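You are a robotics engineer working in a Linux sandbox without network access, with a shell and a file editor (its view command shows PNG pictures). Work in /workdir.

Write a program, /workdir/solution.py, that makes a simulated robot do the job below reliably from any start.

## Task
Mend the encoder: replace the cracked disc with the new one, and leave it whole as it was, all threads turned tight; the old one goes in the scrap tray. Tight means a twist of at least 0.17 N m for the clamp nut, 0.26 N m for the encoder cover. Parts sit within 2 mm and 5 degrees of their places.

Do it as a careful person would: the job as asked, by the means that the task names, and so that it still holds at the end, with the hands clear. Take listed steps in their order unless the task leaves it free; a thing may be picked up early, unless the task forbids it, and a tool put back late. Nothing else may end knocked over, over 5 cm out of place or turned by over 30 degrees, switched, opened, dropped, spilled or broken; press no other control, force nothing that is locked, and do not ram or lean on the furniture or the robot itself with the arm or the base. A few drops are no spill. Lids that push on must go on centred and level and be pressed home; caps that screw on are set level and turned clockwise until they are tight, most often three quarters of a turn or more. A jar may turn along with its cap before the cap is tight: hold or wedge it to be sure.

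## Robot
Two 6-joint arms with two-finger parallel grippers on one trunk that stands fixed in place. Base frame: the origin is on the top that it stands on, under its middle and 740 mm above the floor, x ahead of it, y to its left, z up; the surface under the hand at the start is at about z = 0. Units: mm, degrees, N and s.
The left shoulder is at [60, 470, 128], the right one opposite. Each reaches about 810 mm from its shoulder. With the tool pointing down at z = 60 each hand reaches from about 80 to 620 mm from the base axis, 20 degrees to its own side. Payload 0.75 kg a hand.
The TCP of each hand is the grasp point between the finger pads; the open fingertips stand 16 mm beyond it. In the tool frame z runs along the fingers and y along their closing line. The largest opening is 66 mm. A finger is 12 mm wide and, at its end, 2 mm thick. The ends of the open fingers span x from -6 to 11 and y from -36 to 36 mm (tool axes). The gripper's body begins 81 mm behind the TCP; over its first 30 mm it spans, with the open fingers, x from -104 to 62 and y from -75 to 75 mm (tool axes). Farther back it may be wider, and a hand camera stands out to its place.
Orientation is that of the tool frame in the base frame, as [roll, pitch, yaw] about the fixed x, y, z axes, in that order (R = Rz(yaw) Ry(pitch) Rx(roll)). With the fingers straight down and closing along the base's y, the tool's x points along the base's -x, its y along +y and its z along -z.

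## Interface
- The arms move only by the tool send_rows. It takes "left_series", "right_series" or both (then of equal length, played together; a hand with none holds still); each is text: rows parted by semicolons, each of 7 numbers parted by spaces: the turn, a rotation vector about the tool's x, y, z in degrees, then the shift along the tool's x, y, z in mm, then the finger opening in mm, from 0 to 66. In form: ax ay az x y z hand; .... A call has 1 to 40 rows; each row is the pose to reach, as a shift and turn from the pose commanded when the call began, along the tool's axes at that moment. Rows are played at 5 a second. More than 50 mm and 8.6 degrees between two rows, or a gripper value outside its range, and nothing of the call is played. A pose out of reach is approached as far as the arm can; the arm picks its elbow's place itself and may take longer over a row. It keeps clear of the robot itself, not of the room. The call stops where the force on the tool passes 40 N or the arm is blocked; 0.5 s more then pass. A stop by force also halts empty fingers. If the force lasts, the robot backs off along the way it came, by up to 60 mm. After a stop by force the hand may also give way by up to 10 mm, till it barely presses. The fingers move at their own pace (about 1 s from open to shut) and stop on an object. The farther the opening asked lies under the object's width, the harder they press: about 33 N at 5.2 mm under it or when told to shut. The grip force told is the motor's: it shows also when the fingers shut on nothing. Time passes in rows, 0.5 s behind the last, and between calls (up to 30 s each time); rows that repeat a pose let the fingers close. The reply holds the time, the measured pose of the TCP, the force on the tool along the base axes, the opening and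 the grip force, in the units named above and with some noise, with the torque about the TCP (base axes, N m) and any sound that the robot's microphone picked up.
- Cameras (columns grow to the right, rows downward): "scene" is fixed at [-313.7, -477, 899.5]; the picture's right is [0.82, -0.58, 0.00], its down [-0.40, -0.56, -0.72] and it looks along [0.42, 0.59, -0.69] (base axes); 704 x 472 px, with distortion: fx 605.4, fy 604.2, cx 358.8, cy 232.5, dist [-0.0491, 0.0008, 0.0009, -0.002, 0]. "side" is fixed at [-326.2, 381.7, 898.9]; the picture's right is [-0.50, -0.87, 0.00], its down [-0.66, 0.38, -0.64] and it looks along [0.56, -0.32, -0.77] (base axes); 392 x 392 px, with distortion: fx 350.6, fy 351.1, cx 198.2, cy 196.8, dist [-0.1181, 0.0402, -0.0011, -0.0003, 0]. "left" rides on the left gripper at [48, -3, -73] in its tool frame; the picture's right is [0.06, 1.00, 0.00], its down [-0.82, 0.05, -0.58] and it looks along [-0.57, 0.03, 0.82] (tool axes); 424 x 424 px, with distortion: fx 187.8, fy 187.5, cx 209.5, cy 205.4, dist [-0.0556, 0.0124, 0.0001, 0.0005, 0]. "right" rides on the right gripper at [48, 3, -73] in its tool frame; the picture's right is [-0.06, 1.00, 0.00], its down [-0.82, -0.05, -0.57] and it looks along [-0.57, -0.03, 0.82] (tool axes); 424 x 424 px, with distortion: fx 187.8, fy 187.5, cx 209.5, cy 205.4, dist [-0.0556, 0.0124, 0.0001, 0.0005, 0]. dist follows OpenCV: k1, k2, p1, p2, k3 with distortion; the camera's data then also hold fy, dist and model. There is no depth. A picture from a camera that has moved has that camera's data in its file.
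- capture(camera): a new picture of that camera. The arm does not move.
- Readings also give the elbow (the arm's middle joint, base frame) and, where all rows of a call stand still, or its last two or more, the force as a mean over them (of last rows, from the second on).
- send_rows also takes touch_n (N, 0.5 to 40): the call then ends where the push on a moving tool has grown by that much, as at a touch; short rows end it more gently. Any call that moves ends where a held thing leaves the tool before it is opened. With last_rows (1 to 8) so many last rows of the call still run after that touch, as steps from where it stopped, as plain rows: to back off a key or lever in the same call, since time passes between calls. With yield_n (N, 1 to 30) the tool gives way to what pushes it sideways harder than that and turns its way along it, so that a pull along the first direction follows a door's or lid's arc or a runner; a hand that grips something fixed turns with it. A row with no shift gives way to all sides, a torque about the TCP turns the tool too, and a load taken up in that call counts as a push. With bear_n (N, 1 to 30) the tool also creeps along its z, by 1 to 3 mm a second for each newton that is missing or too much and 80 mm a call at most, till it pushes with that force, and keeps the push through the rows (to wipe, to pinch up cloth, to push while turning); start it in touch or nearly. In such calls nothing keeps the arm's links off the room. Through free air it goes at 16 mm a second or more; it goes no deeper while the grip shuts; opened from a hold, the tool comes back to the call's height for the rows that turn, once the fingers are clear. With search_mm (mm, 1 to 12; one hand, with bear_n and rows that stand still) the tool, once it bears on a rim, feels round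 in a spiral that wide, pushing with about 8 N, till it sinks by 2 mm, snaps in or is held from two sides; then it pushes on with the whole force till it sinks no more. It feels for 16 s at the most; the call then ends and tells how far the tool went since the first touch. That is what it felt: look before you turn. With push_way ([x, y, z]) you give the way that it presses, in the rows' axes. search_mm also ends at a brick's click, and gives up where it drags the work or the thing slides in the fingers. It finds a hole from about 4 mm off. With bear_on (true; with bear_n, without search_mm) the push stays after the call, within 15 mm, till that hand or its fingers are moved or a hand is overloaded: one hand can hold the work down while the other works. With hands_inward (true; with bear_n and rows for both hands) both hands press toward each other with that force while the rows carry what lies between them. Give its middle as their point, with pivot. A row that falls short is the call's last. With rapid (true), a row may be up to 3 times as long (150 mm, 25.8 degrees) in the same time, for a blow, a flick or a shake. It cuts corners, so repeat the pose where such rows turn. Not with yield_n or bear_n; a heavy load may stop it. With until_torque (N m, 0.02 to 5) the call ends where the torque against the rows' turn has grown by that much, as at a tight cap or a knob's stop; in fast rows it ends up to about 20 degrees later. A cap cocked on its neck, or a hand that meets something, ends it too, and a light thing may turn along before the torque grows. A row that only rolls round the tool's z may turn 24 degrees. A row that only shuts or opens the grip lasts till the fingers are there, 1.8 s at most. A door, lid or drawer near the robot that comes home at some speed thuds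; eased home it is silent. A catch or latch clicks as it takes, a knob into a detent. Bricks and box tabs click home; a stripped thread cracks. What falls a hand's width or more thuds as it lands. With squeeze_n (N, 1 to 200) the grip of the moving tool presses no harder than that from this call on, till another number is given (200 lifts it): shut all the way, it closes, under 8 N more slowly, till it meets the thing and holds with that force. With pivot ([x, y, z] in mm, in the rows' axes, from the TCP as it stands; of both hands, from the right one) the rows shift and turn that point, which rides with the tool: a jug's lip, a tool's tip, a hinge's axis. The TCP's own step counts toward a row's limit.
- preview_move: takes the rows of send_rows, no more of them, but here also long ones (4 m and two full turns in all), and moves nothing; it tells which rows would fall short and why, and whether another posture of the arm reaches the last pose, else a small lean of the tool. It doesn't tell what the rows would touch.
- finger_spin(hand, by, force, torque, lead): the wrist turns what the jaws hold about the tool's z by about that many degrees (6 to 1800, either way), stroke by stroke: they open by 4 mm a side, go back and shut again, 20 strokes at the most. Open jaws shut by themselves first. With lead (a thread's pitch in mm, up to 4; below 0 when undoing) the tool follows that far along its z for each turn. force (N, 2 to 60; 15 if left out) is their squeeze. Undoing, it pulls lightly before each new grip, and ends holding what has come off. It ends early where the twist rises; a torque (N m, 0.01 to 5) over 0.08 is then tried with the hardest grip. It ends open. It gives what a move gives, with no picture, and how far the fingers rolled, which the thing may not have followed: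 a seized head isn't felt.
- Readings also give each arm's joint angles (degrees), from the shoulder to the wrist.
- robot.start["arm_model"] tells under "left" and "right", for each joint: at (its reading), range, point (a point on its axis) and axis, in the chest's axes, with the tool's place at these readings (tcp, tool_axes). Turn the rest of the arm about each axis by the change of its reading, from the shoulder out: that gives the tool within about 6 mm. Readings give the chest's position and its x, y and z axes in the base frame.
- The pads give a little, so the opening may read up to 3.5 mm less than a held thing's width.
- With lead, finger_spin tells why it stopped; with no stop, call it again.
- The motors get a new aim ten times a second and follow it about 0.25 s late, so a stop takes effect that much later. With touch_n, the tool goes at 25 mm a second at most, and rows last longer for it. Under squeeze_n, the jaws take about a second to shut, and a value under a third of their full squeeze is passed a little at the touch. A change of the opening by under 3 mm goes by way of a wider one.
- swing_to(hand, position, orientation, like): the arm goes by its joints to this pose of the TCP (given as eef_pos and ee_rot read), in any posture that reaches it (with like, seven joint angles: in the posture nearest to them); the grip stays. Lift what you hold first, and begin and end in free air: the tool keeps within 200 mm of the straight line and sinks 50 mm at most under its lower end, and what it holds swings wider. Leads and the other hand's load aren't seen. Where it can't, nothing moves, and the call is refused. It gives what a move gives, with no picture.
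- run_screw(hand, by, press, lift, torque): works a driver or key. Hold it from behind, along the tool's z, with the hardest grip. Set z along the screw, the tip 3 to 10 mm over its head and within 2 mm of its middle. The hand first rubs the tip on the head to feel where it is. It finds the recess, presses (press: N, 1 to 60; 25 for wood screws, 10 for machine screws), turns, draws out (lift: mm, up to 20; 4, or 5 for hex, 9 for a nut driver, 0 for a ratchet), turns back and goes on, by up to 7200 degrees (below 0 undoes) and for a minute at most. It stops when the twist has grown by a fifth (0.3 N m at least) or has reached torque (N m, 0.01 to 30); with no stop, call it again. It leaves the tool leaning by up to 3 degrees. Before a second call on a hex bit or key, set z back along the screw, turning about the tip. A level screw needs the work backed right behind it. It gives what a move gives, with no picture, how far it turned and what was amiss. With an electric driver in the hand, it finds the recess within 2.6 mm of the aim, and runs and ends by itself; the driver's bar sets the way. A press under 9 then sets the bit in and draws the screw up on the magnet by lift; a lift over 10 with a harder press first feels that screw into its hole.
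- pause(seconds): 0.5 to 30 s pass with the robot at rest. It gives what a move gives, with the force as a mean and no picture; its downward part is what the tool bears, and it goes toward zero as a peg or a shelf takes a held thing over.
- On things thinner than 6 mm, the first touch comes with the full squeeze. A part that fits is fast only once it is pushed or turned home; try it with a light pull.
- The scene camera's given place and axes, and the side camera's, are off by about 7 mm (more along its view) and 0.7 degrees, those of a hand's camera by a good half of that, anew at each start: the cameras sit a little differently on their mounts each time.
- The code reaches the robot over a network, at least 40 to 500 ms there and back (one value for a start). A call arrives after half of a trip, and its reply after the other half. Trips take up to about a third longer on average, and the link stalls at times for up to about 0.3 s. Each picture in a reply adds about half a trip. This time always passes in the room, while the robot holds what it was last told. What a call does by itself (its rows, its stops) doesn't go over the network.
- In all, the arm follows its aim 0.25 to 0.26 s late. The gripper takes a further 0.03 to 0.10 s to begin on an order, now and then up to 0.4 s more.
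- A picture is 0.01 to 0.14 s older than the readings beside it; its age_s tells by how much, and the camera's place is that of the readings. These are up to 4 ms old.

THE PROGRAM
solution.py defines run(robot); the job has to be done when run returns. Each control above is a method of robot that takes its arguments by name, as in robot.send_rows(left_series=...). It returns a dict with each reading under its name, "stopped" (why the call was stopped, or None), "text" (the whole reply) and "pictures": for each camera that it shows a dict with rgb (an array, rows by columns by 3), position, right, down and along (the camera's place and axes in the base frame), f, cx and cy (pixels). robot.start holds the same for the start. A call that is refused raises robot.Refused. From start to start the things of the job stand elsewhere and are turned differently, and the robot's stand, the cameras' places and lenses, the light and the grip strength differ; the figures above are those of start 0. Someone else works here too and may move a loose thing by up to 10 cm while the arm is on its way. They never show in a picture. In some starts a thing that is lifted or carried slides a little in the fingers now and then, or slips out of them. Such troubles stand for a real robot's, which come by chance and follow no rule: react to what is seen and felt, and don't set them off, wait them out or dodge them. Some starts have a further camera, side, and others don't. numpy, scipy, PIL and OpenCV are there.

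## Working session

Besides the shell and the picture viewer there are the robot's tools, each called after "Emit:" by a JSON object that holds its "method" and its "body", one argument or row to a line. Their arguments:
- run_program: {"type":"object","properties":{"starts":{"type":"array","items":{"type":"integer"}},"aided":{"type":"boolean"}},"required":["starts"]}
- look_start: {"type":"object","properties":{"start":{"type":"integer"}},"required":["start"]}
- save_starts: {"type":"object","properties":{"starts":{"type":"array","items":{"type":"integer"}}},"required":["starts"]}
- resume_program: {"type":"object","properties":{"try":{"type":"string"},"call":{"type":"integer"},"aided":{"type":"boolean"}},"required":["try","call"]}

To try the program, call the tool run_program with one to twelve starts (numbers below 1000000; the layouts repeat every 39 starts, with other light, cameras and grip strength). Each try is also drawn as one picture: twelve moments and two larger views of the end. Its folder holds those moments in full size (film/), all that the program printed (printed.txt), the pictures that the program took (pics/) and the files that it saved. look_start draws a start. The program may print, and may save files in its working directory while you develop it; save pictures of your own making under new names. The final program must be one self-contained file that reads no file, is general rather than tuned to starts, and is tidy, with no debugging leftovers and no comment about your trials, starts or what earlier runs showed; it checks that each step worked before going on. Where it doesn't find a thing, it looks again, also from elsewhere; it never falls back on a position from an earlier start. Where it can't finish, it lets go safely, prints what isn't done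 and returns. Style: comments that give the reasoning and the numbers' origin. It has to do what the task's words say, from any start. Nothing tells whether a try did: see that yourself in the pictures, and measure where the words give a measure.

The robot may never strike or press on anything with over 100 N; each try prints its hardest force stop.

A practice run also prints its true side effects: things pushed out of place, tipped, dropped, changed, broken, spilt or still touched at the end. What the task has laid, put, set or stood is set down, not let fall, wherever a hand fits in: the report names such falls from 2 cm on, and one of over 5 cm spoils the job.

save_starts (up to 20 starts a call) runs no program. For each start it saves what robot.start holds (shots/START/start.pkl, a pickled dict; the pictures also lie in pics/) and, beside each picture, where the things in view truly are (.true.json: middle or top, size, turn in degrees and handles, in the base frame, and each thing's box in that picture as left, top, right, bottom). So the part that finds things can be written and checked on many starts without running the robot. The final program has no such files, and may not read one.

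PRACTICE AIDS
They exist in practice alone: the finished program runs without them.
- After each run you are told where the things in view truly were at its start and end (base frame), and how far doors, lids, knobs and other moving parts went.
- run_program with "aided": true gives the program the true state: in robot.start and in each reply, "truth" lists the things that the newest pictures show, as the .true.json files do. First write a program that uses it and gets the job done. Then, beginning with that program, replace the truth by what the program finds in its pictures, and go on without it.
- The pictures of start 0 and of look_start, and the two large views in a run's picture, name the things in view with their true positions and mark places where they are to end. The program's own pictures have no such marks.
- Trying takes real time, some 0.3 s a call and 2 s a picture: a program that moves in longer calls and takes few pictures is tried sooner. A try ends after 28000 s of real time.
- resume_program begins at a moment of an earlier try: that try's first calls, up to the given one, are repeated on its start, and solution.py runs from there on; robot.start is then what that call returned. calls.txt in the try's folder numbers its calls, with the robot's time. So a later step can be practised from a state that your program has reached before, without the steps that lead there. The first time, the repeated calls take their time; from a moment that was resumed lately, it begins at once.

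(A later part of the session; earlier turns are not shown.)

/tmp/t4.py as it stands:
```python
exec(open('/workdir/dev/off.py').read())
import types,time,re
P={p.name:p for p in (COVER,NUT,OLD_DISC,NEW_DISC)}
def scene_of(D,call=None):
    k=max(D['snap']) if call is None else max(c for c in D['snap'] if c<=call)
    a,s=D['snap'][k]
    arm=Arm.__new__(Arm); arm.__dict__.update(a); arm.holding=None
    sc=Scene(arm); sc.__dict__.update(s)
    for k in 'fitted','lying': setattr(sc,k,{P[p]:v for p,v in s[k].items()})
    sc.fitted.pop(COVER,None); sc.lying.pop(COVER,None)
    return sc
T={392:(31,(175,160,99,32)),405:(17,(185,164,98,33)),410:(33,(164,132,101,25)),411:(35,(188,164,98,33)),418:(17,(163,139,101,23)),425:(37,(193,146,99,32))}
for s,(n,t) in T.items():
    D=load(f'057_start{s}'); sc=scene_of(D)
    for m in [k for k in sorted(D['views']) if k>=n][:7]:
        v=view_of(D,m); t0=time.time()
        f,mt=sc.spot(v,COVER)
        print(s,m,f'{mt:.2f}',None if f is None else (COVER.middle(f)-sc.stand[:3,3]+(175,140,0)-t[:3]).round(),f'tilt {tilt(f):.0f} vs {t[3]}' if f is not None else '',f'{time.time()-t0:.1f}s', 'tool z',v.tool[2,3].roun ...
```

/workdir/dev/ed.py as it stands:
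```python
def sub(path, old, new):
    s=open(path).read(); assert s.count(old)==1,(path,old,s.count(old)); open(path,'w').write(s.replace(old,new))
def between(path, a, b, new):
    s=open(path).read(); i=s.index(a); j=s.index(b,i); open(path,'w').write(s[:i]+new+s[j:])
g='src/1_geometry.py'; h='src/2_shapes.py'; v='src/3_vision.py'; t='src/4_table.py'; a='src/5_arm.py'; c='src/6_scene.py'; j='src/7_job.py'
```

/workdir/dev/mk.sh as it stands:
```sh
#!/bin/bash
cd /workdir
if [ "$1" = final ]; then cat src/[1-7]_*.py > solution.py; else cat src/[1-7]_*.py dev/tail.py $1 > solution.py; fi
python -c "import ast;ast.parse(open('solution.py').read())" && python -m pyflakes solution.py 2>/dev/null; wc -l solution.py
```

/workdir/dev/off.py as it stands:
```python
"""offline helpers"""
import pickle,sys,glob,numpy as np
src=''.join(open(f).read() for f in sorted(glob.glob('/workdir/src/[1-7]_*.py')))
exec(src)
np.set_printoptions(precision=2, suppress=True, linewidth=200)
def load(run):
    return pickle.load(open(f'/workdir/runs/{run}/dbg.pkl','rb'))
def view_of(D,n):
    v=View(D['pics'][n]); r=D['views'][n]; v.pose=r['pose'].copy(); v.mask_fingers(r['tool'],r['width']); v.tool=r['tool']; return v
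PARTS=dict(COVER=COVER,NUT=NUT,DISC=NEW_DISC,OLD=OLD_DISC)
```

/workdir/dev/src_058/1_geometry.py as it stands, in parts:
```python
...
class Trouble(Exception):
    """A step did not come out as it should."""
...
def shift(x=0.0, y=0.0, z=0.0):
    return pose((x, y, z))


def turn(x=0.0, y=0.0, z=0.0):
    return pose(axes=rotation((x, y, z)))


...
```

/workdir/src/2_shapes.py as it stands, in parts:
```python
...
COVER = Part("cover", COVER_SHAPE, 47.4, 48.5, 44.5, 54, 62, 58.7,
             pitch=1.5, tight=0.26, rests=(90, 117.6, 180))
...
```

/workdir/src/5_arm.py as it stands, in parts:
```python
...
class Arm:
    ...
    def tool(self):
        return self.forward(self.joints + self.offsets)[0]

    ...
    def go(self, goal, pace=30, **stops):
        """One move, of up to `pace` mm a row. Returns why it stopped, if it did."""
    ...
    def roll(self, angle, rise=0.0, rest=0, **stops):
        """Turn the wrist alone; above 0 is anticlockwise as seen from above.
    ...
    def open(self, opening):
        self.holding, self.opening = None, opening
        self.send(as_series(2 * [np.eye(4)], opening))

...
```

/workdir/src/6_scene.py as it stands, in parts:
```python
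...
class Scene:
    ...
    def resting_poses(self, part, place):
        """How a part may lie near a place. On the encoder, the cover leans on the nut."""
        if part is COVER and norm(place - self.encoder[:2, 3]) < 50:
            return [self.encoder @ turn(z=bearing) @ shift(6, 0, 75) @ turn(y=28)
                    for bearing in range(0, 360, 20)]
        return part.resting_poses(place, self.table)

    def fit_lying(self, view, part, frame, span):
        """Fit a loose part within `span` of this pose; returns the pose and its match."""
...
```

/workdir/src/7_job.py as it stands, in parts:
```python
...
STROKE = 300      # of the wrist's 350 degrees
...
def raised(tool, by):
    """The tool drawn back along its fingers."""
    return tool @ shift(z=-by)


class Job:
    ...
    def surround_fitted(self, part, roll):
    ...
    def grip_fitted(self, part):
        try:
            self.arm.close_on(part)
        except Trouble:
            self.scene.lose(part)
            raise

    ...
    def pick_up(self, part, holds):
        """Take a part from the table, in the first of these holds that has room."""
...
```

Emit:
{"method": "run_program", "body": {
  "starts": [392,405,410,411,418,504],
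  "aided": true
}}

```text
start 392: the program ran to its end; ended at 619 s after 327 calls; force stops 0; side effects: none; picture: runs/061_start392/film.png
truly, at the start (base frame, mm): new disc middle [273.0, 198.0, 8.0], turned -74.0 degrees; encoder cover middle [175.0, 140.0, 82.0], turned -90.0 degrees; encoder scrap top [215.0, -90.0, 4.0], turned -90.0 degrees; leaflet middle [438.0, 61.0, 133.0], turned -86.0 degrees; scrap tray middle [215.0, -90.0, 12.0], turned -90.0 degrees; disc carrier middle [145.0, 340.0, 11.0], turned -90.0 degrees
truly, at the end (base frame, mm): new disc middle [273.0, 198.0, 8.0], turned -74.0 degrees; clamp nut middle [168.0, 266.0, 10.0], turned 59.0 degrees; encoder cover middle [242.0, 291.0, 28.0], turned -66.0 degrees; cracked disc middle [214.0, -76.0, 12.0], turned -85.0 degrees; encoder scrap top [216.0, -92.0, 4.0], turned -90.0 degrees; scrap tray middle [216.0, -92.0, 12.0], turned -90.0 degrees; leaflet middle [438.0, 61.0, 133.0], turned -86.0 degrees; blue impeller middle [50.0, -320.0, 23.0], turned -79.0 degrees; card tray left inner wall middle [145.0, -488.0, 2.0], turned to 0.0 degrees (shut 90.0, open 0.0); card tray left wall top middle [145.0, -520.0, 2.0], turned to 0.0 degrees (shut 90.0, open 0.0); card tray left back ear middle [234.0, -558.0, 2.0], turned to 0.0 degrees (shut 90.0, open 0.0); card tray left outer wall middle [145.0, -552.0, 2.0], turned to 0.0 degrees (shut 90.0, open 0.0); card tray left front ear middle [56.0, -558.0, 2.0], turned to 0.0 degrees (shut 90.0, open 0.0); card tray back wall middle [236.0, -680.0, 2.0], turned to 0.0 degrees (shut 90.0, open 0.0); disc carrier middle [145.0, 340.0, 11.0], turned -90.0 degrees; card tray middle [145.0, -680.0, 2.0], turned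 -90.0 degrees
truly, parts that move: card tray left inner wall turns from 90 (shut) to 0 (open) degrees: 0 at the start, 0 to 0 on the way, 0 at the end; card tray left wall top turns from 90 (shut) to 0 (open) degrees: 0 at the start, 0 to 0 on the way, 0 at the end; card tray left back ear turns from 90 (shut) to 0 (open) degrees: 0 at the start, 0 to 0 on the way, 0 at the end; card tray left outer wall turns from 90 (shut) to 0 (open) degrees: 0 at the start, 0 to 0 on the way, 0 at the end; card tray back wall turns from 90 (shut) to 0 (open) degrees: 0 at the start, 0 to 0 on the way, 0 at the end; card tray left front ear turns from 90 (shut) to 0 (open) degrees: 0 at the start, 0 to 0 on the way, 0 at the end
DROP 0 off 18 dir 117 -> ([173.0, 162.0, 99.0], 32)
DROP 1 off 21 dir -123 -> ([82.0, 228.0, 34.0], 118)
Mishap: the cover slipped out of the fingers.
DROP 2 off 20 dir -3 -> ([202.0, 140.0, 98.0], 33)
scrap True
scrap True
scrap True
calls 327 pics 78 time 617.9 cpu 74

start 405: the program ran to its end; ended at 541 s after 301 calls; force stops 0; side effects: none; picture: runs/061_start405/film.png
truly, at the start (base frame, mm): new disc middle [226.0, 253.0, 8.0], turned 87.0 degrees; encoder cover middle [175.0, 140.0, 82.0], turned -90.0 degrees; encoder scrap top [215.0, -90.0, 4.0], turned -90.0 degrees; leaflet middle [407.0, 229.0, 133.0], turned -90.0 degrees; card tray left back ear middle [234.0, -558.0, 2.0], turned to 0.0 degrees (shut 90.0, open 0.0); card tray left inner wall middle [145.0, -488.0, 2.0], turned to 0.0 degrees (shut 90.0, open 0.0); card tray left wall top middle [145.0, -520.0, 2.0], turned to 0.0 degrees (shut 90.0, open 0.0); leaflet middle [474.0, -680.0, 133.0], turned -90.0 degrees; disc carrier middle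 [145.0, 340.0, 11.0], turned -90.0 degrees; card tray left outer wall middle [145.0, -552.0, 2.0], turned to 0.0 degrees (shut 90.0, open 0.0); card tray back wall middle [236.0, -680.0, 2.0], turned to 0.0 degrees (shut 90.0, open 0.0); card tray middle [145.0, -680.0, 2.0], turned -90.0 degrees; blue impeller middle [50.0, -320.0, 23.0], turned -79.0 degrees; red impeller middle [320.0, -770.0, 23.0], turned -90.0 degrees
truly, at the end (base frame, mm): new disc middle [226.0, 253.0, 8.0], turned 87.0 degrees; encoder cover middle [236.0, 386.0, 28.0], turned -162.0 degrees; cracked disc middle [210.0, -75.0, 12.0], turned -86.0 degrees; encoder scrap top [215.0, -91.0, 4.0], turned -90.0 degrees; scrap tray middle [215.0, -91.0, 12.0], turned -90.0 degrees; blue impeller middle [50.0, -320.0, 23.0], turned -79.0 degrees; card tray left back ear middle [234.0, -558.0, 2.0], turned to 0.0 degrees (shut 90.0, open 0.0); card tray left inner wall middle [145.0, -488.0, 2.0], turned to 0.0 degrees (shut 90.0, open 0.0); leaflet middle [407.0, 229.0, 133.0], turned -90.0 degrees; leaflet middle [474.0, -680.0, 133.0], turned -90.0 degrees; card tray left wall top middle [145.0, -520.0, 2.0], turned to 0.0 degrees (shut 90.0, open 0.0); card tray left outer wall middle [145.0, -552.0, 2.0], turned to 0.0 degrees (shut 90.0, open 0.0); card tray back wall middle [236.0, -680.0, 2.0], turned to 0.0 degrees (shut 90.0, open 0.0); card tray middle [145.0, -680.0, 2.0], turned -90.0 degrees; disc carrier middle [145.0, 340.0, 11.0], turned -90.0 degrees; red impeller middle [320.0, -770.0, 23.0], turned -90.0 degrees
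truly, parts that move: card tray left back ear turns from 90 (shut) to 0 (open) degrees: 0 at the start, 0 to 0 on the way, 0 at the end; card tray left inner wall turns from 90 (shut) to 0 (open) degrees: 0 at the start, 0 to 0 on the way, 0 at the end; card tray left wall top turns from 90 (shut) to 0 (open) degrees: 0 at the start, 0 to 0 on the way, 0 at the end; card tray left outer wall turns from 90 (shut) to 0 (open) degrees: 0 at the start, 0 to 0 on the way, 0 at the end; card tray back wall turns from 90 (shut) to 0 (open) degrees: 0 at the start, 0 to 0 on the way, 0 at the end
DROP 0 off 17 dir -164 -> ([155.0, 140.0, 99.0], 32)
DROP 1 off 22 dir -44 -> ([187.0, 124.0, 99.0], 32)
DROP 2 off 18 dir 76 -> ([173.0, 155.0, 100.0], 27)
scrap True
scrap True
scrap True
calls 301 pics 68 time 539.7 cpu 48

start 410: the program ran to its end; ended at 551 s after 299 calls; force stops 0; side effects: none; picture: runs/061_start410/film.png
truly, at the start (base frame, mm): new disc middle [149.0, 53.0, 12.0], turned 88.0 degrees; encoder cover middle [175.0, 140.0, 82.0], turned -90.0 degrees; encoder scrap top [215.0, -90.0, 4.0], turned -90.0 degrees; scrap tray middle [215.0, -90.0, 12.0], turned -90.0 degrees; leaflet middle [451.0, 191.0, 133.0], turned -81.0 degrees; disc carrier middle [145.0, 340.0, 11.0], turned -90.0 degrees; blue impeller middle [50.0, -320.0, 23.0], turned -79.0 degrees
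truly, at the end (base frame, mm): new disc middle [149.0, 53.0, 12.0], turned 88.0 degrees; clamp nut middle [288.0, 193.0, 10.0], turned 13.0 degrees; encoder cover middle [258.0, 266.0, 28.0], turned -96.0 degrees; cracked disc middle [212.0, -74.0, 12.0], turned -90.0 degrees; encoder scrap top [215.0, -90.0, 4.0], turned -90.0 degrees; scrap tray middle [215.0, -90.0, 12.0], turned -90.0 degrees; blue impeller middle [50.0, -320.0, 23.0], turned -79.0 degrees; card tray left inner wall middle [145.0, -488.0, 2.0], turned to 0.0 degrees (shut 90.0, open 0.0); card tray left wall top middle [145.0, -520.0, 2.0], turned to 0.0 degrees (shut 90.0, open 0.0); card tray left back ear middle [234.0, -558.0, 2.0], turned to 0.0 degrees (shut 90.0, open 0.0); card tray left outer wall middle [145.0, -552.0, 2.0], turned to 0.0 degrees (shut 90.0, open 0.0); leaflet middle [451.0, 191.0, 133.0], turned -81.0 degrees; card tray left front ear middle [56.0, -558.0, 2.0], turned to 0.0 degrees (shut 90.0, open 0.0); card tray back wall middle [236.0, -680.0, 2.0], turned to 0.0 degrees (shut 90.0, open 0.0); card tray middle [145.0, -680.0, 2.0], turned -90.0 degrees; disc carrier middle [145.0, 340.0, 11.0], turned -90.0 degrees
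truly, parts that move: card tray left inner wall turns from 90 (shut) to 0 (open) degrees: 0 at the start, 0 to 0 on the way, 0 at the end; card tray left outer wall turns from 90 (shut) to 0 (open) degrees: 0 at the start, 0 to 0 on the way, 0 at the end; card tray back wall turns from 90 (shut) to 0 (open) degrees: 0 at the start, 0 to 0 on the way, 0 at the end; card tray left back ear turns from 90 (shut) to 0 (open) degrees: 0 at the start, 0 to 0 on the way, 0 at the end; card tray left wall top turns from 90 (shut) to 0 (open) degrees: 0 at the start, 0 to 0 on the way, 0 at the end; card tray left front ear turns from 90 (shut) to 0 (open) degrees: 0 at the start, 0 to 0 on the way, 0 at the end
DROP 0 off 24 dir 37 -> ([195.0, 158.0, 98.0], 33)
DROP 1 off 17 dir 157 -> ([157.0, 144.0, 99.0], 32)
DROP 2 off 17 dir -83 -> ([184.0, 124.0, 99.0], 32)
scrap True
scrap True
scrap True
calls 299 pics 68 time 550.2 cpu 45

start 411: the program ran to its end; ended at 571 s after 319 calls; force stops 1, the hardest at 63 N; side effects: none; picture: runs/061_start411/film.png
truly, at the start (base frame, mm): new disc middle [239.0, 373.0, 8.0], turned 170.0 degrees; encoder cover middle [175.0, 140.0, 82.0], turned -90.0 degrees; encoder scrap top [215.0, -90.0, 4.0], turned -90.0 degrees; card tray left back ear middle [234.0, -558.0, 2.0], turned to 0.0 degrees (shut 90.0, open 0.0); card tray left inner wall middle [145.0, -488.0, 2.0], turned to 0.0 degrees (shut 90.0, open 0.0); leaflet middle [474.0, -680.0, 133.0], turned -90.0 degrees; disc carrier middle [145.0, 340.0, 11.0], turned -90.0 degrees; card tray left wall top middle [145.0, -520.0, 2.0], turned to 0.0 degrees (shut 90.0, open 0.0); card tray left outer wall middle [145.0, -552.0, 2.0],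 turned to 0.0 degrees (shut 90.0, open 0.0); leaflet middle [447.0, 158.0, 133.0], turned -81.0 degrees; card tray back wall middle [236.0, -680.0, 2.0], turned to 0.0 degrees (shut 90.0, open 0.0); card tray middle [145.0, -680.0, 2.0], turned -90.0 degrees; card tray left front ear middle [56.0, -558.0, 2.0], turned to 0.0 degrees (shut 90.0, open 0.0); blue impeller middle [50.0, -320.0, 23.0], turned -79.0 degrees; red impeller middle [320.0, -770.0, 23.0], turned -90.0 degrees
truly, at the end (base frame, mm): new disc middle [239.0, 373.0, 8.0], turned 170.0 degrees; clamp nut middle [288.0, 197.0, 10.0], turned 8.0 degrees; encoder cover middle [257.0, 268.0, 28.0], turned -111.0 degrees; cracked disc middle [211.0, -77.0, 12.0], turned -86.0 degrees; encoder scrap top [215.0, -91.0, 4.0], turned -90.0 degrees; scrap tray middle [215.0, -91.0, 12.0], turned -90.0 degrees; blue impeller middle [50.0, -320.0, 23.0], turned -79.0 degrees; leaflet middle [447.0, 158.0, 133.0], turned -81.0 degrees; card tray left back ear middle [234.0, -558.0, 2.0], turned to 0.0 degrees (shut 90.0, open 0.0); card tray left inner wall middle [145.0, -488.0, 2.0], turned to 0.0 degrees (shut 90.0, open 0.0); leaflet middle [474.0, -680.0, 133.0], turned -90.0 degrees; card tray left wall top middle [145.0, -520.0, 2.0], turned to 0.0 degrees (shut 90.0, open 0.0); card tray left outer wall middle [145.0, -552.0, 2.0], turned to 0.0 degrees (shut 90.0, open 0.0); card tray back wall middle [236.0, -680.0, 2.0], turned to 0.0 degrees (shut 90.0, open 0.0); card tray middle [145.0, -680.0, 2.0], turned -90.0 degrees; card tray left front ear middle [56.0, -558.0, 2.0], turned to 0.0 degrees (shut 90.0, open 0.0)
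truly, parts that move: card tray left back ear turns from 90 (shut) to 0 (open) degrees: 0 at the start, 0 to 0 on the way, 0 at the end; card tray left inner wall turns from 90 (shut) to 0 (open) degrees: 0 at the start, 0 to 0 on the way, 0 at the end; card tray left wall top turns from 90 (shut) to 0 (open) degrees: 0 at the start, 0 to 0 on the way, 0 at the end; card tray left outer wall turns from 90 (shut) to 0 (open) degrees: 0 at the start, 0 to 0 on the way, 0 at the end; card tray back wall turns from 90 (shut) to 0 (open) degrees: 0 at the start, 0 to 0 on the way, 0 at the end; card tray left front ear turns from 90 (shut) to 0 (open) degrees: 0 at the start, 0 to 0 on the way, 0 at the end
Mishap: the cover slipped out of the fingers.
Mishap: the cover slipped out of the fingers.
DROP 0 off 16 dir 21 -> ([192.0, 149.0, 99.0], 32)
DROP 1 off 15 dir 141 -> ([162.0, 158.0, 99.0], 32)
DROP 2 off 17 dir -99 -> ([172.0, 145.0, 88.0], 10)
scrap True
scrap True
scrap True
calls 319 pics 73 time 570.5 cpu 48

start 418: the program ran to its end; ended at 507 s after 288 calls; force stops 0; side effects: none; picture: runs/061_start418/film.png
truly, at the start (base frame, mm): new disc middle [145.0, 46.0, 8.0], turned -30.0 degrees; encoder cover middle [175.0, 140.0, 82.0], turned -90.0 degrees; encoder scrap top [215.0, -90.0, 4.0], turned -90.0 degrees; leaflet middle [429.0, 151.0, 133.0], turned -78.0 degrees; scrap tray middle [215.0, -90.0, 12.0], turned -90.0 degrees; disc carrier middle [145.0, 340.0, 11.0], turned -90.0 degrees; blue impeller middle [50.0, -320.0, 23.0], turned -79.0 degrees
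truly, at the end (base frame, mm): new disc middle [145.0, 46.0, 8.0], turned -30.0 degrees; clamp nut middle [275.0, 210.0, 10.0], turned -18.0 degrees; encoder cover middle [233.0, 279.0, 28.0], turned 130.0 degrees; cracked disc middle [211.0, -73.0, 12.0], turned -86.0 degrees; encoder scrap top [215.0, -91.0, 4.0], turned -90.0 degrees; scrap tray middle [215.0, -91.0, 12.0], turned -90.0 degrees; blue impeller middle [50.0, -320.0, 23.0], turned -79.0 degrees; leaflet middle [429.0, 151.0, 133.0], turned -78.0 degrees; card tray left inner wall middle [145.0, -488.0, 2.0], turned to 0.0 degrees (shut 90.0, open 0.0); card tray left wall top middle [145.0, -520.0, 2.0], turned to 0.0 degrees (shut 90.0, open 0.0); card tray left back ear middle [234.0, -558.0, 2.0], turned to 0.0 degrees (shut 90.0, open 0.0); card tray left outer wall middle [145.0, -552.0, 2.0], turned to 0.0 degrees (shut 90.0, open 0.0); card tray left front ear middle [56.0, -558.0, 2.0], turned to 0.0 degrees (shut 90.0, open 0.0); card tray back wall middle [236.0, -680.0, 2.0], turned to 0.0 degrees (shut 90.0, open 0.0); card tray middle [145.0, -680.0, 2.0], turned -90.0 degrees; disc carrier middle [145.0, 340.0, 11.0], turned -90.0 degrees
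truly, parts that move: card tray left inner wall turns from 90 (shut) to 0 (open) degrees: 0 at the start, 0 to 0 on the way, 0 at the end; card tray left wall top turns from 90 (shut) to 0 (open) degrees: 0 at the start, 0 to 0 on the way, 0 at the end; card tray left back ear turns from 90 (shut) to 0 (open) degrees: 0 at the start, 0 to 0 on the way, 0 at the end; card tray left outer wall turns from 90 (shut) to 0 (open) degrees: 0 at the start, 0 to 0 on the way, 0 at the end; card tray back wall turns from 90 (shut) to 0 (open) degrees: 0 at the start, 0 to 0 on the way, 0 at the end; card tray left front ear turns from 90 (shut) to 0 (open) degrees: 0 at the start, 0 to 0 on the way, 0 at the end
DROP 0 off 19 dir 150 -> ([158.0, 150.0, 99.0], 32)
DROP 1 off 15 dir -90 -> ([172.0, 118.0, 99.0], 32)
DROP 2 off 23 dir 30 -> ([195.0, 146.0, 99.0], 32)
scrap True
scrap True
scrap True
calls 288 pics 68 time 506.5 cpu 48

start 504: the program ran to its end; ended at 492 s after 284 calls; force stops 0; side effects: none; picture: runs/061_start504/film.png
truly, at the start (base frame, mm): new disc middle [70.0, 215.0, 8.0], turned 147.0 degrees; encoder cover middle [175.0, 140.0, 82.0], turned -90.0 degrees; encoder scrap top [215.0, -90.0, 4.0], turned -90.0 degrees; leaflet middle [383.0, 89.0, 133.0], turned -90.0 degrees; card tray left back ear middle [234.0, -558.0, 2.0], turned to 0.0 degrees (shut 90.0, open 0.0); disc carrier middle [145.0, 340.0, 11.0], turned -90.0 degrees; card tray left inner wall middle [145.0, -488.0, 2.0], turned to 0.0 degrees (shut 90.0, open 0.0); leaflet middle [474.0, -680.0, 133.0], turned -90.0 degrees; card tray left wall top middle [145.0, -520.0, 2.0], turned to 0.0 degrees (shut 90.0, open 0.0); card tray left outer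 wall middle [145.0, -552.0, 2.0], turned to 0.0 degrees (shut 90.0, open 0.0); card tray back wall middle [236.0, -680.0, 2.0], turned to 0.0 degrees (shut 90.0, open 0.0); card tray middle [145.0, -680.0, 2.0], turned -90.0 degrees; blue impeller middle [50.0, -320.0, 23.0], turned -79.0 degrees; red impeller middle [320.0, -770.0, 23.0], turned -90.0 degrees
truly, at the end (base frame, mm): new disc middle [70.0, 215.0, 8.0], turned 147.0 degrees; clamp nut middle [204.0, 260.0, 10.0], turned 6.0 degrees; encoder cover middle [273.0, 395.0, 28.0], turned -119.0 degrees; cracked disc middle [212.0, -73.0, 12.0], turned -84.0 degrees; encoder scrap top [215.0, -91.0, 4.0], turned -90.0 degrees; scrap tray middle [215.0, -91.0, 12.0], turned -90.0 degrees; leaflet middle [383.0, 89.0, 133.0], turned -90.0 degrees; blue impeller middle [50.0, -320.0, 23.0], turned -79.0 degrees; card tray left back ear middle [234.0, -558.0, 2.0], turned to 0.0 degrees (shut 90.0, open 0.0); card tray left inner wall middle [145.0, -488.0, 2.0], turned to 0.0 degrees (shut 90.0, open 0.0); leaflet middle [474.0, -680.0, 133.0], turned -90.0 degrees; card tray left wall top middle [145.0, -520.0, 2.0], turned to 0.0 degrees (shut 90.0, open 0.0); card tray left outer wall middle [145.0, -552.0, 2.0], turned to 0.0 degrees (shut 90.0, open 0.0); card tray back wall middle [236.0, -680.0, 2.0], turned to 0.0 degrees (shut 90.0, open 0.0); card tray middle [145.0, -680.0, 2.0], turned -90.0 degrees; disc carrier middle [145.0, 340.0, 11.0], turned -90.0 degrees
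truly, parts that move: card tray left back ear turns from 90 (shut) to 0 (open) degrees: 0 at the start, 0 to 0 on the way, 0 at the end; card tray left inner wall turns from 90 (shut) to 0 (open) degrees: 0 at the start, 0 to 0 on the way, 0 at the end; card tray left wall top turns from 90 (shut) to 0 (open) degrees: 0 at the start, 0 to 0 on the way, 0 at the end; card tray left outer wall turns from 90 (shut) to 0 (open) degrees: 0 at the start, 0 to 0 on the way, 0 at the end; card tray back wall turns from 90 (shut) to 0 (open) degrees: 0 at the start, 0 to 0 on the way, 0 at the end
DROP 0 off 19 dir -127 -> ([178.0, 142.0, 88.0], 3)
DROP 1 off 15 dir -7 -> ([197.0, 135.0, 99.0], 32)
DROP 2 off 18 dir 113 -> ([161.0, 153.0, 99.0], 32)
scrap True
scrap True
scrap True
calls 284 pics 67 time 491.1 cpu 39
```

```bash
cd /workdir; grep -n "stopped" runs/061_start411/log.txt | grep -v touch_n | cut -c1-420; n=$(grep -n "DROP 2" runs/061_start411/log.txt | cut -d: -f1); sed -n "$n,$((n+62))p" runs/061_start411/log.txt | grep -v "move miss" | cut -c1-210
```

```text
94:c53 t92.2 move/go/send n6 [0.010 0.059 -0.025 -2.483 3.269 -68.769 0.000]  [178.0, 151.9, 193.9] q6 148.7 F [1.1, -0.1, 0.5] Mz -0.04 w 0.0 22.5 stopped in row 6 (left hand): the held thing left the tool; the commanded pose is now the measured one ['stopped in row 6 (left hand): the held thing left the tool; the commanded pose is now the measured one']
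124:c68 t115.0 unscrew/roll/send n15 [0 0 -300.000 0 0 -1.250 0.0]  [193.4, 182.4, 106.3] q6 -46.9 F [-1.1, 6.3, 2.0] Mz 0.08 w 0.0 25.9 stopped in row 7 (left hand): the force on the tool passed its limit at 63 N (the readings are from after the stop); the commanded pose is now the measured one ['stops so far: 1, the hardest at 63 N', 'stopped in row 7 (left hand): the force on the tool passed its limit at 63 N (the
>>> DROP 2 off 17 dir -99 -> ([172.0, 145.0, 88.0], 10)
=== fetch cover (call 130)
c131 t237.6 fetch/open/send n2 [0.000 0.000 0.000 0.000 0.000 0.000 63.400]  [176.9, 133.7, 193.2] q6 -0.6 F [-0.1, -0.7, 0.0] Mz 0.04 w 66.0 0.1  ['stops so far: 1, the hardest at 63 N']
c132 t239.0 move/go/send n4 [-0.220 -0.445 -1.971 18.073 9.006 19.415 63.400]  [179.4, 149.3, 173.9] q6 -0.5 F [1.7, -4.4, 0.8] Mz -0.09 w 66.0 0.1  ['stops so far: 1, the hardest at 63 N']
   fit p32 see_encoder HOUS m=0.80 at [186.9  141.69  -2.1 ] d [-0.14  0.68  0.28] rot [ 0.08 -0.08  0.12] tilt 0.1
   fit p32 measure_height COVER m=0.26 at [186.58 141.07  54.43] d [-0.41 -0.07 -2.17] rot [ 0.03 -0.19  0.  ] tilt 0.3
      height cover 58.70 False
   spot p32 cover ('0.86', array([182.56, 144.84,  63.09]), array([0.07, 0.03, 1.  ])) [(0.83, 24, array([190., 142.])), (0.82, 26, array([189., 141.])), (0.8, 4, array([183., 145.])), (0.75, 27, array([187., 1
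=== pick_up cover  (call 133)
c135 t248.6 move/go/send n6 [4.676 -0.169 0.838 6.246 3.087 16.362 63.400]  [180.1, 156.6, 158.5] q6 -5.0 F [1.6, -4.6, 0.1] Mz 0.03 w 66.0 0.0  ['stops so far: 1, the hardest at 63 N']
   fit p33 fit_lying COVER m=0.74 at [183.39 144.77  61.29] d [ 0.83 -0.07 -1.8 ] rot [-1.32 -1.34  0.  ] tilt 4.0
      others [(0.82, 27, array([190., 140.])), (0.73, 29, array([187., 138.])), (0.6, 24, array([182., 141.]))]
=== back_off (call 136)
c137 t250.8 back_off/open/send n2 [0.000 0.000 0.000 0.000 0.000 0.000 66.000]  [180.1, 156.8, 158.5] q6 -5.0 F [0.0, -0.6, 0.4] Mz 0.0 w 66.0 0.1  ['stops so far: 1, the hardest at 63 N']
c138 t252.8 back_off/go/send n7 [-0.058 -0.599 -0.347 -0.615 -4.723 -49.608 66.000]  [179.8, 156.9, 203.2] q6 -4.2 F [-0.4, -0.8, -3.0] Mz -0.09 w 66.0 0.0  ['stops so far: 1, the hardest at 63 N']
c139 t254.1 back_off/go/send n3 [-0.001 0.001 -0.001 0.005 -0.006 0.023 66.000]  [180.2, 157.0, 203.7] q6 -4.2 F [0.8, -1.1, -2.1] Mz -0.08 w 66.0 0.1  ['stops so far: 1, the hardest at 63 N']
c140 t255.1 gather/open/send n2 [0.000 0.000 0.000 0.000 0.000 0.000 63.400]  [180.1, 157.1, 203.8] q6 -4.2 F [1.0, -0.8, -1.7] Mz -0.09 w 66.0 0.0  ['stops so far: 1, the hardest at 63 N']
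=== pick_up cover  (call 140)
c142 t261.4 move/go/send n27 [-11.674 -26.718 -19.573 33.938 -10.127 44.458 63.400]  [156.8, 183.7, 166.4] q6 40.8 F [0.8, -3.9, 0.6] Mz -0.03 w 66.0 0.1  ['stops so far: 1, the hardest at 63 N']
c143 t262.8 move/go/send n4 [-0.892 0.807 -0.347 10.889 2.328 27.457 63.400]  [157.7, 183.6, 140.2] q6 43.2 F [0.2, -0.9, 2.3] Mz 0.0 w 66.0 0.1  ['stops so far: 1, the hardest at 63 N']
   fit p34 fit_lying COVER m=0.62 at [188.97 139.35  62.62] d [-1.08 -0.86  0.08] rot [ 1.21  4.07 -0.  ] tilt 23.6
      others [(0.4, 25, array([185., 150.])), (0.37, 28, array([183., 140.])), (0.36, 29, array([183., 145.]))]
c145 t265.5 move/go/send n7 [2.586 3.836 0.032 -8.922 -1.087 -2.657 63.400]  [161.9, 181.5, 141.9] q6 34.9 F [-1.6, 2.6, -1.4] Mz 0.06 w 66.0 0.0  ['stops so far: 1, the hardest at 63 N']
c146 t266.8 move/go/send n3 [0.790 -1.432 0.469 -2.811 -3.327 -6.419 63.400]  [161.1, 179.0, 145.4] q6 34.8 F [0.9, 0.2, -1.9] Mz 0.01 w 66.0 0.0  ['stops so far: 1, the hardest at 63 N']
c147 t271.8 lower/go/send n20 [-1.225 1.684 -0.910 5.823 5.785 53.775 63.400] {'touch_n': 8} [173.6, 166.6, 102.4] q6 35.9 F [-1.1, -1.0, 1.9] Mz -0.01 w 66.0 0.1  ['stops so far: 1, the hardest at 63 N']
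   fit p35 fit_lying COVER m=0.80 at [186.08 142.55  58.81] d [-2.89  3.2  -3.82] rot [ 8.52 10.   -0.  ] tilt 10.9
      others [(0.39, 32, array([185., 140.])), (0.35, 30, array([189., 145.])), (0.32, 33, array([183., 148.]))]
c149 t275.8 move/go/send n12 [2.915 12.729 0.568 -10.250 -3.986 -3.066 63.400]  [175.4, 161.8, 103.8] q6 21.3 F [-1.9, 2.5, -1.3] Mz 0.03 w 66.0 0.0  ['stops so far: 1, the hardest at 63 N']
   truth encoder cover [174.0, 145.0, 90.0] tilt 1 yaw -116.0
c150 t277.5 pick_up/close_on/send n3 [0.000 0.000 0.000 0.000 0.000 0.000 0.000]  [175.5, 161.1, 104.6] q6 21.3 F [-1.9, 4.7, 0.2] Mz -0.02 w 47.2 33.3  ['stops so far: 1, the hardest at 63 N']
=== lift cover [ 0.   0.  48.5] (call 150)
   truth encoder cover [174.0, 145.0, 113.0] tilt 1 yaw -116.0
c151 t279.5 lift/go/send n7 [0.449 -0.490 0.040 -4.206 -2.343 -29.775 0.000]  [175.6, 161.3, 128.1] q6 21.3 F [-1.6, -0.2, -4.4] Mz 0.01 w 47.2 33.2  ['stops so far: 1, the hardest at 63 N']
   truth encoder cover [174.0, 146.0, 174.0] tilt 1 yaw -116.0
c152 t281.4 move/go/send n6 [0.086 0.087 0.238 -6.999 -2.985 -60.634 0.000]  [174.9, 161.7, 188.3] q6 21.0 F [0.0, -0.3, -5.0] Mz 0.06 w 47.2 32.7  ['stops so far: 1, the hardest at 63 N']
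      in hand p36 cover True [ 1.75  0.99 45.92] [-1.35  9.55  0.  ] 0.42 0.41 0.80 0.36 0.18 0.36 0.15 0.20 0.11 0.35 0.29 0.80 0.14 0.12 0.40 0.30 0.35 0.05 0.30
=== set_aside cover (call 153)
=== set_down cover [270.   270.    -2.64] 0 0.0 (call 154)
   truth encoder cover [256.0, 269.0, 174.0] tilt 1 yaw -111.0
c155 t285.7 move/go/send n14 [-0.888 0.397 -5.075 40.127 138.113 -7.250 0.000]  [252.6, 279.7, 189.1] q6 -2.3 F [2.4, -2.5, -1.5] Mz 0.06 w 47.2 33.4  ['stops so far: 1, the hardest at 63 N']
   truth encoder cover [258.0, 269.0, 70.0] tilt 0 yaw -111.0
c156 t287.9 move/go/send n8 [-0.905 0.747 0.444 12.352 6.537 105.354 0.000]  [255.1, 280.5, 85.7] q6 -3.4 F [0.4, -0.2, 0.9] Mz 0.04 w 47.2 32.7  ['stops so far: 1, the hardest at 63 N']
      in hand p37 cover True [ 1.79  1.03 45.95] [-1.4   9.68  0.  ] 0.42 0.42 0.84 0.37 0.31 0.40 0.13 0.22 0.08 0.29 0.32 0.84 0.12 0.11 0.32 0.32 0.35 0.09 0.27
   truth encoder cover [258.0, 267.0, 28.0] tilt 0 yaw -111.0
c158 t292.9 lower/go/send n24 [-0.050 -0.062 -0.829 7.641 1.263 58.716 0.000] {'touch_n': 8} [254.9, 279.5, 43.6] q6 -3.6 F [1.8, -0.3, -0.6] Mz -0.05 w 47.2 33.2 stopped in row 19 (left hand): the force on the
   truth encoder cover [257.0, 268.0, 28.0] tilt 0 yaw -111.0
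c159 t294.2 lower/go/send n9 [-0.346 -0.005 -0.015 2.677 1.797 15.923 0.000] {'touch_n': 8} [254.4, 280.0, 43.6] q6 -3.5 F [-0.4, 1.4, 1.1] Mz -0.04 w 47.2 33.2 stopped in row 3 (left hand): the force on the to
c160 t295.5 let_go/open/send n2 [0.000 0.000 0.000 0.000 0.000 0.000 63.400]  [253.1, 280.3, 43.4] q6 -3.3 F [1.4, 0.5, -0.2] Mz -0.03 w 63.2 0.0  ['stops so far: 1, the hardest at 63 N']
c161 t297.5 let_go/go/send n7 [-0.091 -1.625 -0.393 -4.245 0.764 -52.923 63.400]  [250.1, 285.4, 91.4] q6 -2.1 F [-0.2, 0.6, -3.7] Mz -0.07 w 63.2 0.0  ['stops so far: 1, the hardest at 63 N']
   fit p38 fit_lying COVER m=0.96 at [268.91 269.76  -1.1 ] d [-0.69  0.08  1.54] rot [-0.57 -0.7   0.  ] tilt 0.9
=== fetch clamp nut (call 162)
=== unscrew clamp nut (call 162)
c163 t299.2 surround_fitted/open/send n2 [0.000 0.000 0.000 0.000 0.000 0.000 40.000]  [250.6, 284.8, 92.6] q6 -2.1 F [0.9, -0.1, -2.1] Mz 0.0 w 40.0 0.1  ['stops so far: 1, the hardest at 63 N']
c164 t301.1 move/go/send n6 [0.084 -0.818 -0.242 -11.529 -3.565 -80.432 40.000]  [250.7, 284.9, 172.4] q6 -1.2 F [1.1, 0.5, -3.3] Mz -0.05 w 40.0 0.1  ['stops so far: 1, the hardest at 63 N']
```

```bash
cd /workdir; sed -n "86,146p" runs/061_start411/log.txt | grep -v "move miss" | cut -c1-215
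```

```text
   truth encoder cover [175.0, 140.0, 87.0] tilt 0 yaw 24.0
c50 t86.8 unscrew/roll/send n15 [0 0 -300.000 0 0 -1.250 0.0]  [178.8, 151.3, 105.6] q6 148.0 F [0.9, -3.7, -0.7] Mz -0.07 w 47.0 32.6  
   truth encoder cover [174.0, 140.0, 91.0] tilt 0 yaw 25.0
c51 t88.2 unscrew/go/send n4 [0.459 0.764 0.036 3.171 -1.693 -9.542 0.000]  [177.8, 151.1, 109.4] q6 148.4 F [-0.1, -0.5, -4.6] Mz -0.05 w 47.0 33.2  
=== lift cover [ 0.   0.  48.5] (call 51)
   truth encoder cover [174.0, 141.0, 104.0] tilt 0 yaw 25.0
c52 t89.9 lift/go/send n5 [-0.055 -0.063 -0.068 -0.516 0.708 -13.893 0.000]  [177.9, 151.5, 122.8] q6 148.4 F [-0.2, -0.5, -4.9] Mz -0.1 w 47.0 33.2  
   truth encoder cover [175.0, 140.0, 87.0] tilt 0 yaw 22.0
c53 t92.2 move/go/send n6 [0.010 0.059 -0.025 -2.483 3.269 -68.769 0.000]  [178.0, 151.9, 193.9] q6 148.7 F [1.1, -0.1, 0.5] Mz -0.04 w 0.0 22.5 stopped in row 6 (left hand): the held thing left the tool; the comman
>>> Mishap: the cover slipped out of the fingers.
=== back_off (call 53)
c54 t93.4 back_off/open/send n2 [0.000 0.000 0.000 0.000 0.000 0.000 16.000]  [178.2, 152.0, 193.8] q6 148.7 F [0.9, 0.0, 1.3] Mz -0.04 w 16.0 0.0  
=== fetch cover (call 54)
c55 t95.1 fetch/open/send n2 [0.000 0.000 0.000 0.000 0.000 0.000 63.400]  [177.9, 152.2, 193.8] q6 148.8 F [0.1, 1.1, 0.8] Mz 0.0 w 63.6 0.0  
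c56 t97.3 travel/roll/send n8 [0 0 149.019 0 0 -0.000 63.4]  [177.9, 151.8, 193.8] q6 0.3 F [-0.5, 0.0, -0.2] Mz 0.05 w 63.6 0.1  
c57 t98.8 move/go/send n4 [-0.318 1.202 1.202 0.511 -1.682 31.171 63.400]  [176.7, 152.8, 166.8] q6 -0.8 F [0.0, -0.9, 1.6] Mz 0.08 w 63.6 0.1  
   fit p15 see_encoder HOUS m=0.99 at [186.88 141.91  -2.76] d [-0.72 -0.75 -0.95] rot [-0.07 -0.28  0.15] tilt 0.3
   fit p15 measure_height COVER m=0.78 at [186.76 141.58  56.2 ] d [-0.01  0.07  0.27] rot [-0.28 -0.25 -0.  ] tilt 0.6
      height cover 58.97 True
=== unscrew cover (call 58)
c59 t100.1 surround_fitted/open/send n2 [0.000 0.000 0.000 0.000 0.000 0.000 63.400]  [176.5, 152.6, 166.6] q6 -0.8 F [0.7, -0.7, 1.2] Mz 0.07 w 63.6 0.1  
c60 t102.3 travel/roll/send n8 [0 0 149.432 0 0 -0.000 63.4]  [176.0, 152.7, 165.3] q6 -149.9 F [0.5, 1.8, 0.6] Mz 0.07 w 63.6 0.1  
c61 t103.6 move/go/send n3 [-0.987 2.089 -0.246 5.235 -2.600 -11.197 63.400]  [178.5, 152.1, 168.1] q6 -150.7 F [-0.5, -0.3, -1.5] Mz 0.03 w 63.6 0.2  
c62 t104.8 move/go/send n3 [0.551 -1.381 -0.552 -3.011 0.031 28.266 63.400]  [178.4, 152.4, 149.5] q6 -150.6 F [0.7, -0.9, 2.2] Mz -0.09 w 63.6 0.0  
   fit p16 see_encoder HOUS m=0.98 at [188.46 141.68  -2.25] d [1.4  0.24 0.51] rot [0.06 0.12 0.07] tilt 0.1
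   fit p16 measure_height COVER m=0.75 at [188.57 141.63  56.56] d [ 0.37 -0.3  -0.15] rot [ 0.31  0.09 -0.  ] tilt 0.4
      height cover 58.82 True
c64 t109.5 lower/go/send n19 [-0.243 -0.429 -1.390 3.746 -1.772 44.158 63.400] {'touch_n': 8} [180.1, 152.5, 104.9] q6 -150.1 F [0.7, 0.2, 1.5] Mz -0.04 w 63.6 0.1  
   fit p17 see_encoder HOUS m=0.96 at [188.44 142.47  -1.72] d [0.37 0.47 0.53] rot [0.08 0.05 0.08] tilt 0.1
   fit p17 measure_height COVER m=0.72 at [188.35 142.48  56.36] d [ 0.26 -0.21 -0.74] rot [0.21 0.47 0.  ] tilt 0.6
      height cover 58.08 True
c66 t111.0 move/go/send n3 [0.039 0.584 0.844 1.166 3.858 -3.881 63.400]  [179.4, 152.8, 104.7] q6 -150.0 F [-1.4, 4.1, -0.9] Mz -0.03 w 63.6 0.1  
c67 t112.7 grip_fitted/close_on/send n3 [0.000 0.000 0.000 0.000 0.000 0.000 0.000]  [178.8, 151.5, 104.6] q6 -150.0 F [-0.7, 1.8, 0.1] Mz -0.02 w 47.0 32.7  
   truth encoder cover [175.0, 140.0, 87.0] tilt 0 yaw 0.0
c68 t115.0 unscrew/roll/send n15 [0 0 -300.000 0 0 -1.250 0.0]  [193.4, 182.4, 106.3] q6 -46.9 F [-1.1, 6.3, 2.0] Mz 0.08 w 0.0 25.9 stopped in row 7 (left hand): the force on the tool passed its limit at 63 N (the 
>>> Mishap: the cover slipped out of the fingers.
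=== back_off (call 68)
   truth encoder cover [175.0, 140.0, 87.0] tilt 0 yaw 1.0
c69 t116.3 back_off/open/send n2 [0.000 0.000 0.000 0.000 0.000 0.000 16.000]  [193.0, 181.9, 106.2] q6 -47.1 F [-1.0, 0.2, -1.2] Mz 0.07 w 16.0 0.1  ['stops so far: 1, the hardest at 63 N']
c70 t118.3 back_off/go/send n7 [-0.513 -0.709 0.718 5.661 -5.428 -50.231 16.000]  [191.0, 184.3, 151.4] q6 -47.9 F [-0.3, -0.6, -2.8] Mz 0.08 w 16.0 0.1  ['stops so far: 1, the hardest at 63 N']
c71 t119.8 back_off/go/send n4 [-0.556 -0.685 0.400 2.558 -2.901 -24.744 16.000]  [190.1, 185.4, 176.5] q6 -48.4 F [-0.1, 0.3, -2.2] Mz 0.01 w 16.0 0.1  ['stops so far: 1, the hardest at 63 N']
=== fetch cover (call 71)
=== unscrew cover (call 71)
c72 t121.4 surround_fitted/open/send n2 [0.000 0.000 0.000 0.000 0.000 0.000 63.400]  [189.5, 185.0, 177.8] q6 -48.7 F [-0.6, 0.2, -2.4] Mz 0.11 w 63.6 0.1  ['stops so far: 1, the hardest at 63 N']
c73 t123.3 travel/roll/send n6 [0 0 101.716 0 0 -0.000 63.4]  [189.7, 184.8, 179.1] q6 -150.0 F [-0.2, 1.6, -1.9] Mz 0.08 w 63.6 0.1  ['stops so far: 1, the hardest at 63 N']
c74 t124.9 move/go/send n5 [-3.628 2.551 2.958 13.164 33.961 2.643 63.400]  [181.1, 152.2, 176.1] q6 -150.8 F [-1.3, 4.4, -1.9] Mz 0.0 w 63.6 0.2  ['stops so far: 1, the hardest at 63 N']
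c75 t126.4 move/go/send n4 [0.581 -1.447 -0.760 -2.897 -1.455 28.423 63.400]  [180.1, 150.9, 152.7] q6 -150.7 F [0.0, -0.3, 1.9] Mz -0.05 w 63.6 0.1  ['stops so far: 1, the hardest at 63 N']
   fit p18 see_encoder HOUS m=0.98 at [188.32 141.75  -2.42] d [ 0.28 -1.03 -0.69] rot [0.11 0.16 0.04] tilt 0.2
   fit p18 measure_height COVER m=0.76 at [188.38 141.81  56.31] d [ 0.28 -0.14  0.65] rot [ 0.35  0.03 -0.  ] tilt 0.5
      height cover 58.73 True
c77 t131.3 lower/go/send n20 [0.430 -0.356 -0.353 1.117 0.413 47.172 63.400] {'touch_n': 8} [179.5, 151.3, 105.7] q6 -150.6 F [0.0, -0.3, 1.4] Mz -0.11 w 63.6 0.0  ['stops so far: 1, the hardest at 63 N']
   fit p19 see_encoder HOUS m=0.95 at [188.53 142.67  -1.7 ] d [0.59 0.61 0.72] rot [0.15 0.08 0.09] tilt 0.2
   fit p19 measure_height COVER m=0.69 at [188.44 142.65  56.41] d [ 0.21 -0.18 -0.62] rot [ 0.24  0.56 -0.  ] tilt 0.7
      height cover 58.10 True
c79 t133.2 grip_fitted/close_on/send n3 [0.000 0.000 0.000 0.000 0.000 0.000 0.000]  [179.2, 151.7, 104.8] q6 -150.3 F [1.1, -0.1, 6.2] Mz -0.03 w 47.2 33.1  ['stops so far: 1, the hardest at 63 N']
```

```bash
cd /workdir; python - <<'E'
exec(open('dev/ed.py').read())
between(j,'    def unscrew(self, part):','    def pick_up(self, part, holds):','''    def comes_free(self, part):
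        """Whether a gripped part is at the end of its thread, and follows a light pull."""
        arm = self.arm
        if self.scene.fitted[part] < part.loose - 1:
            return False
        before = arm.tool
        arm.go(raised(before, 5), pace=4)  # the soft arm makes about 12 N of that
        if arm.tool[2, 3] - before[2, 3] > 2:
            return True
        arm.go(raised(arm.tool, -4), pace=4)
        return False

    def unscrew(self, part):
        """Turn a part off its thread, and end holding it."""
        arm, scene = self.arm, self.scene
        rise = part.pitch * STROKE / 360
        for stroke in range(int((part.loose - part.seat) / rise) + 5):
            self.surround_fitted(part, -STROKE / 2)
            self.grip_fitted(part)
            if stroke == 0 and self.comes_free(part):  # it may have only slid on
                return
            arm.roll(STROKE, rise)
            scene.fitted[part] = min(scene.fitted[part] + rise, part.loose)
            if self.comes_free(part):
                return
        raise Trouble(f"the {part.name} doesn't come off its thread")

''')
between(c,'    def resting_poses(self, part, place):','    def fit_lying(','''    def resting_poses(self, part, place):
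        """How a part may lie near a place."""
        if part is COVER and norm(place - self.encoder[:2, 3]) < 50:
            # Fallen on the encoder, it leans on the nut, or sits cocked on its thread.
            return [self.encoder @ turn(z=bearing) @ shift(out, 0, z) @ turn(y=lean)
                    for out, z, lean in ((6, 75, 28), (1.5, 60.5, 7))
                    for bearing in range(0, 360, 20)]
        return part.resting_poses(place, self.table)

''')
E
awk 'length>100' src/*.py
cat >> /tmp/t4.py <<'E'
E
sed -i 's/^T={.*/T={411:(32,(172,145,88,10)),504:(N504,(178,142,88,3))}/; s/057_start/061_start/; s/\[:7\]/[:3]/' /tmp/t4.py
n=$(sed -n "$(grep -n 'DROP 0' runs/061_start504/log.txt | cut -d: -f1),\$p" runs/061_start504/log.txt | grep -o " p[0-9]* " | head -1 | tr -d ' p'); sed -i "s/N504/$n/" /tmp/t4.py; python /tmp/t4.py;  sed -n "$(grep -n 'DROP 0' runs/061_start504/log.txt | cut -d: -f1),\$p" runs/061_start504/log.txt | head -24 | grep -v "move miss" | cut -c1-170
```

```text
411 32 0.87 [0. 0. 3.] tilt 7 vs 10 8.9s tool z 173.0
411 33 0.93 [-1.  4.  0.] tilt 27 vs 10 6.9s tool z 157.0
411 34 0.98 [-1.  1.  1.] tilt 11 vs 10 7.8s tool z 144.0
504 17 0.98 [ 1. -1.  0.] tilt 3 vs 3 6.1s tool z 173.0
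504 18 0.98 [ 1. -1.  0.] tilt 3 vs 3 7.2s tool z 152.0
504 19 0.94 [ 1. -1.  1.] tilt 3 vs 3 26.0s tool z 106.0
>>> DROP 0 off 19 dir -127 -> ([178.0, 142.0, 88.0], 3)
=== fetch cover (call 58)
c59 t100.3 fetch/open/send n2 [0.000 0.000 0.000 0.000 0.000 0.000 63.400]  [168.5, 121.2, 192.4] q6 -1.2 F [-0.3, 3.8, -1.8] Mz 0.06 w 65.9 0.0  
c60 t101.8 move/go/send n4 [0.307 0.141 -3.383 18.161 15.928 20.037 63.400]  [178.1, 137.9, 172.2] q6 -1.1 F [0.9, -4.1, 1.2] Mz -0.08 w 65.9 0.1  
   fit p17 see_encoder HOUS m=0.98 at [168.71 132.75  -1.66] d [ 1.39 -1.   -0.25] rot [-0.02 -0.06  0.19] tilt 0.1
   fit p17 measure_height COVER m=0.34 at [169.83 132.61  56.32] d [ 1.04  0.33 -0.72] rot [-0.03  0.37  0.  ] tilt 0.3
      height cover 58.70 False
   spot p17 cover ('0.96', array([170.29, 133.61,  58.59]), array([0.06, 0.03, 1.  ])) [(0.96, 3, array([170., 134.]))]
=== pick_up cover  (call 61)
c63 t104.0 move/go/send n6 [3.686 1.180 0.098 3.233 7.680 28.424 63.400]  [187.2, 144.8, 150.9] q6 -5.1 F [-0.4, -0.6, 1.0] Mz 0.09 w 65.9 0.0  
   fit p18 fit_lying COVER m=0.98 at [170.78 132.88  58.45] d [ 0.49 -0.73 -0.15] rot [-0.57 -0.37 -0.  ] tilt 3.5
c65 t108.9 lower/go/send n20 [0.034 -0.463 1.123 -1.165 -7.122 46.337 63.400] {'touch_n': 8} [183.6, 143.3, 104.2] q6 -5.1 F [1.4, -0.8, 2.3] Mz 0.04 w 65.9 0.1  
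   fit p19 fit_lying COVER m=0.93 at [171.35 133.16  58.8 ] d [0.57 0.28 0.36] rot [-0.39 -1.23  0.  ] tilt 3.0
c67 t110.3 move/go/send n3 [-1.367 -1.731 -0.445 0.113 -0.296 -6.461 63.400]  [182.6, 143.4, 104.7] q6 -3.7 F [3.4, -4.6, 0.6] Mz -0.06 w 65.9 0.0  
   truth encoder cover [177.0, 140.0, 88.0] tilt 4 yaw -121.0
c68 t112.0 pick_up/close_on/send n3 [0.000 0.000 0.000 0.000 0.000 0.000 0.000]  [181.2, 143.2, 104.9] q6 -3.7 F [1.5, -3.9, -0.7] Mz -0.04 w 47.0 32.6  
=== lift cover [ 0.   0.  48.5] (call 68)
   truth encoder cover [176.0, 142.0, 110.0] tilt 4 yaw -121.0
c69 t114.0 lift/go/send n7 [-0.159 -0.455 -0.394 -3.169 1.244 -28.714 0.000]  [180.9, 145.4, 126.5] q6 -3.5 F [0.2, -0.1, -4.8] Mz -0.04 w 47.0 32.5  
   truth encoder cover [177.0, 143.0, 172.0] tilt 4 yaw -121.0
c70 t115.8 move/go/send n6 [-0.225 0.200 -0.803 0.148 2.195 -62.060 0.000]  [182.0, 145.8, 189.0] q6 -2.7 F [0.2, 0.1, -5.2] Mz 0.03 w 47.0 33.2  
```

```bash
cd /workdir; dev/mk.sh; rm -rf dev/src_062; cp -r src dev/src_062
```

```text
1857 solution.py
```

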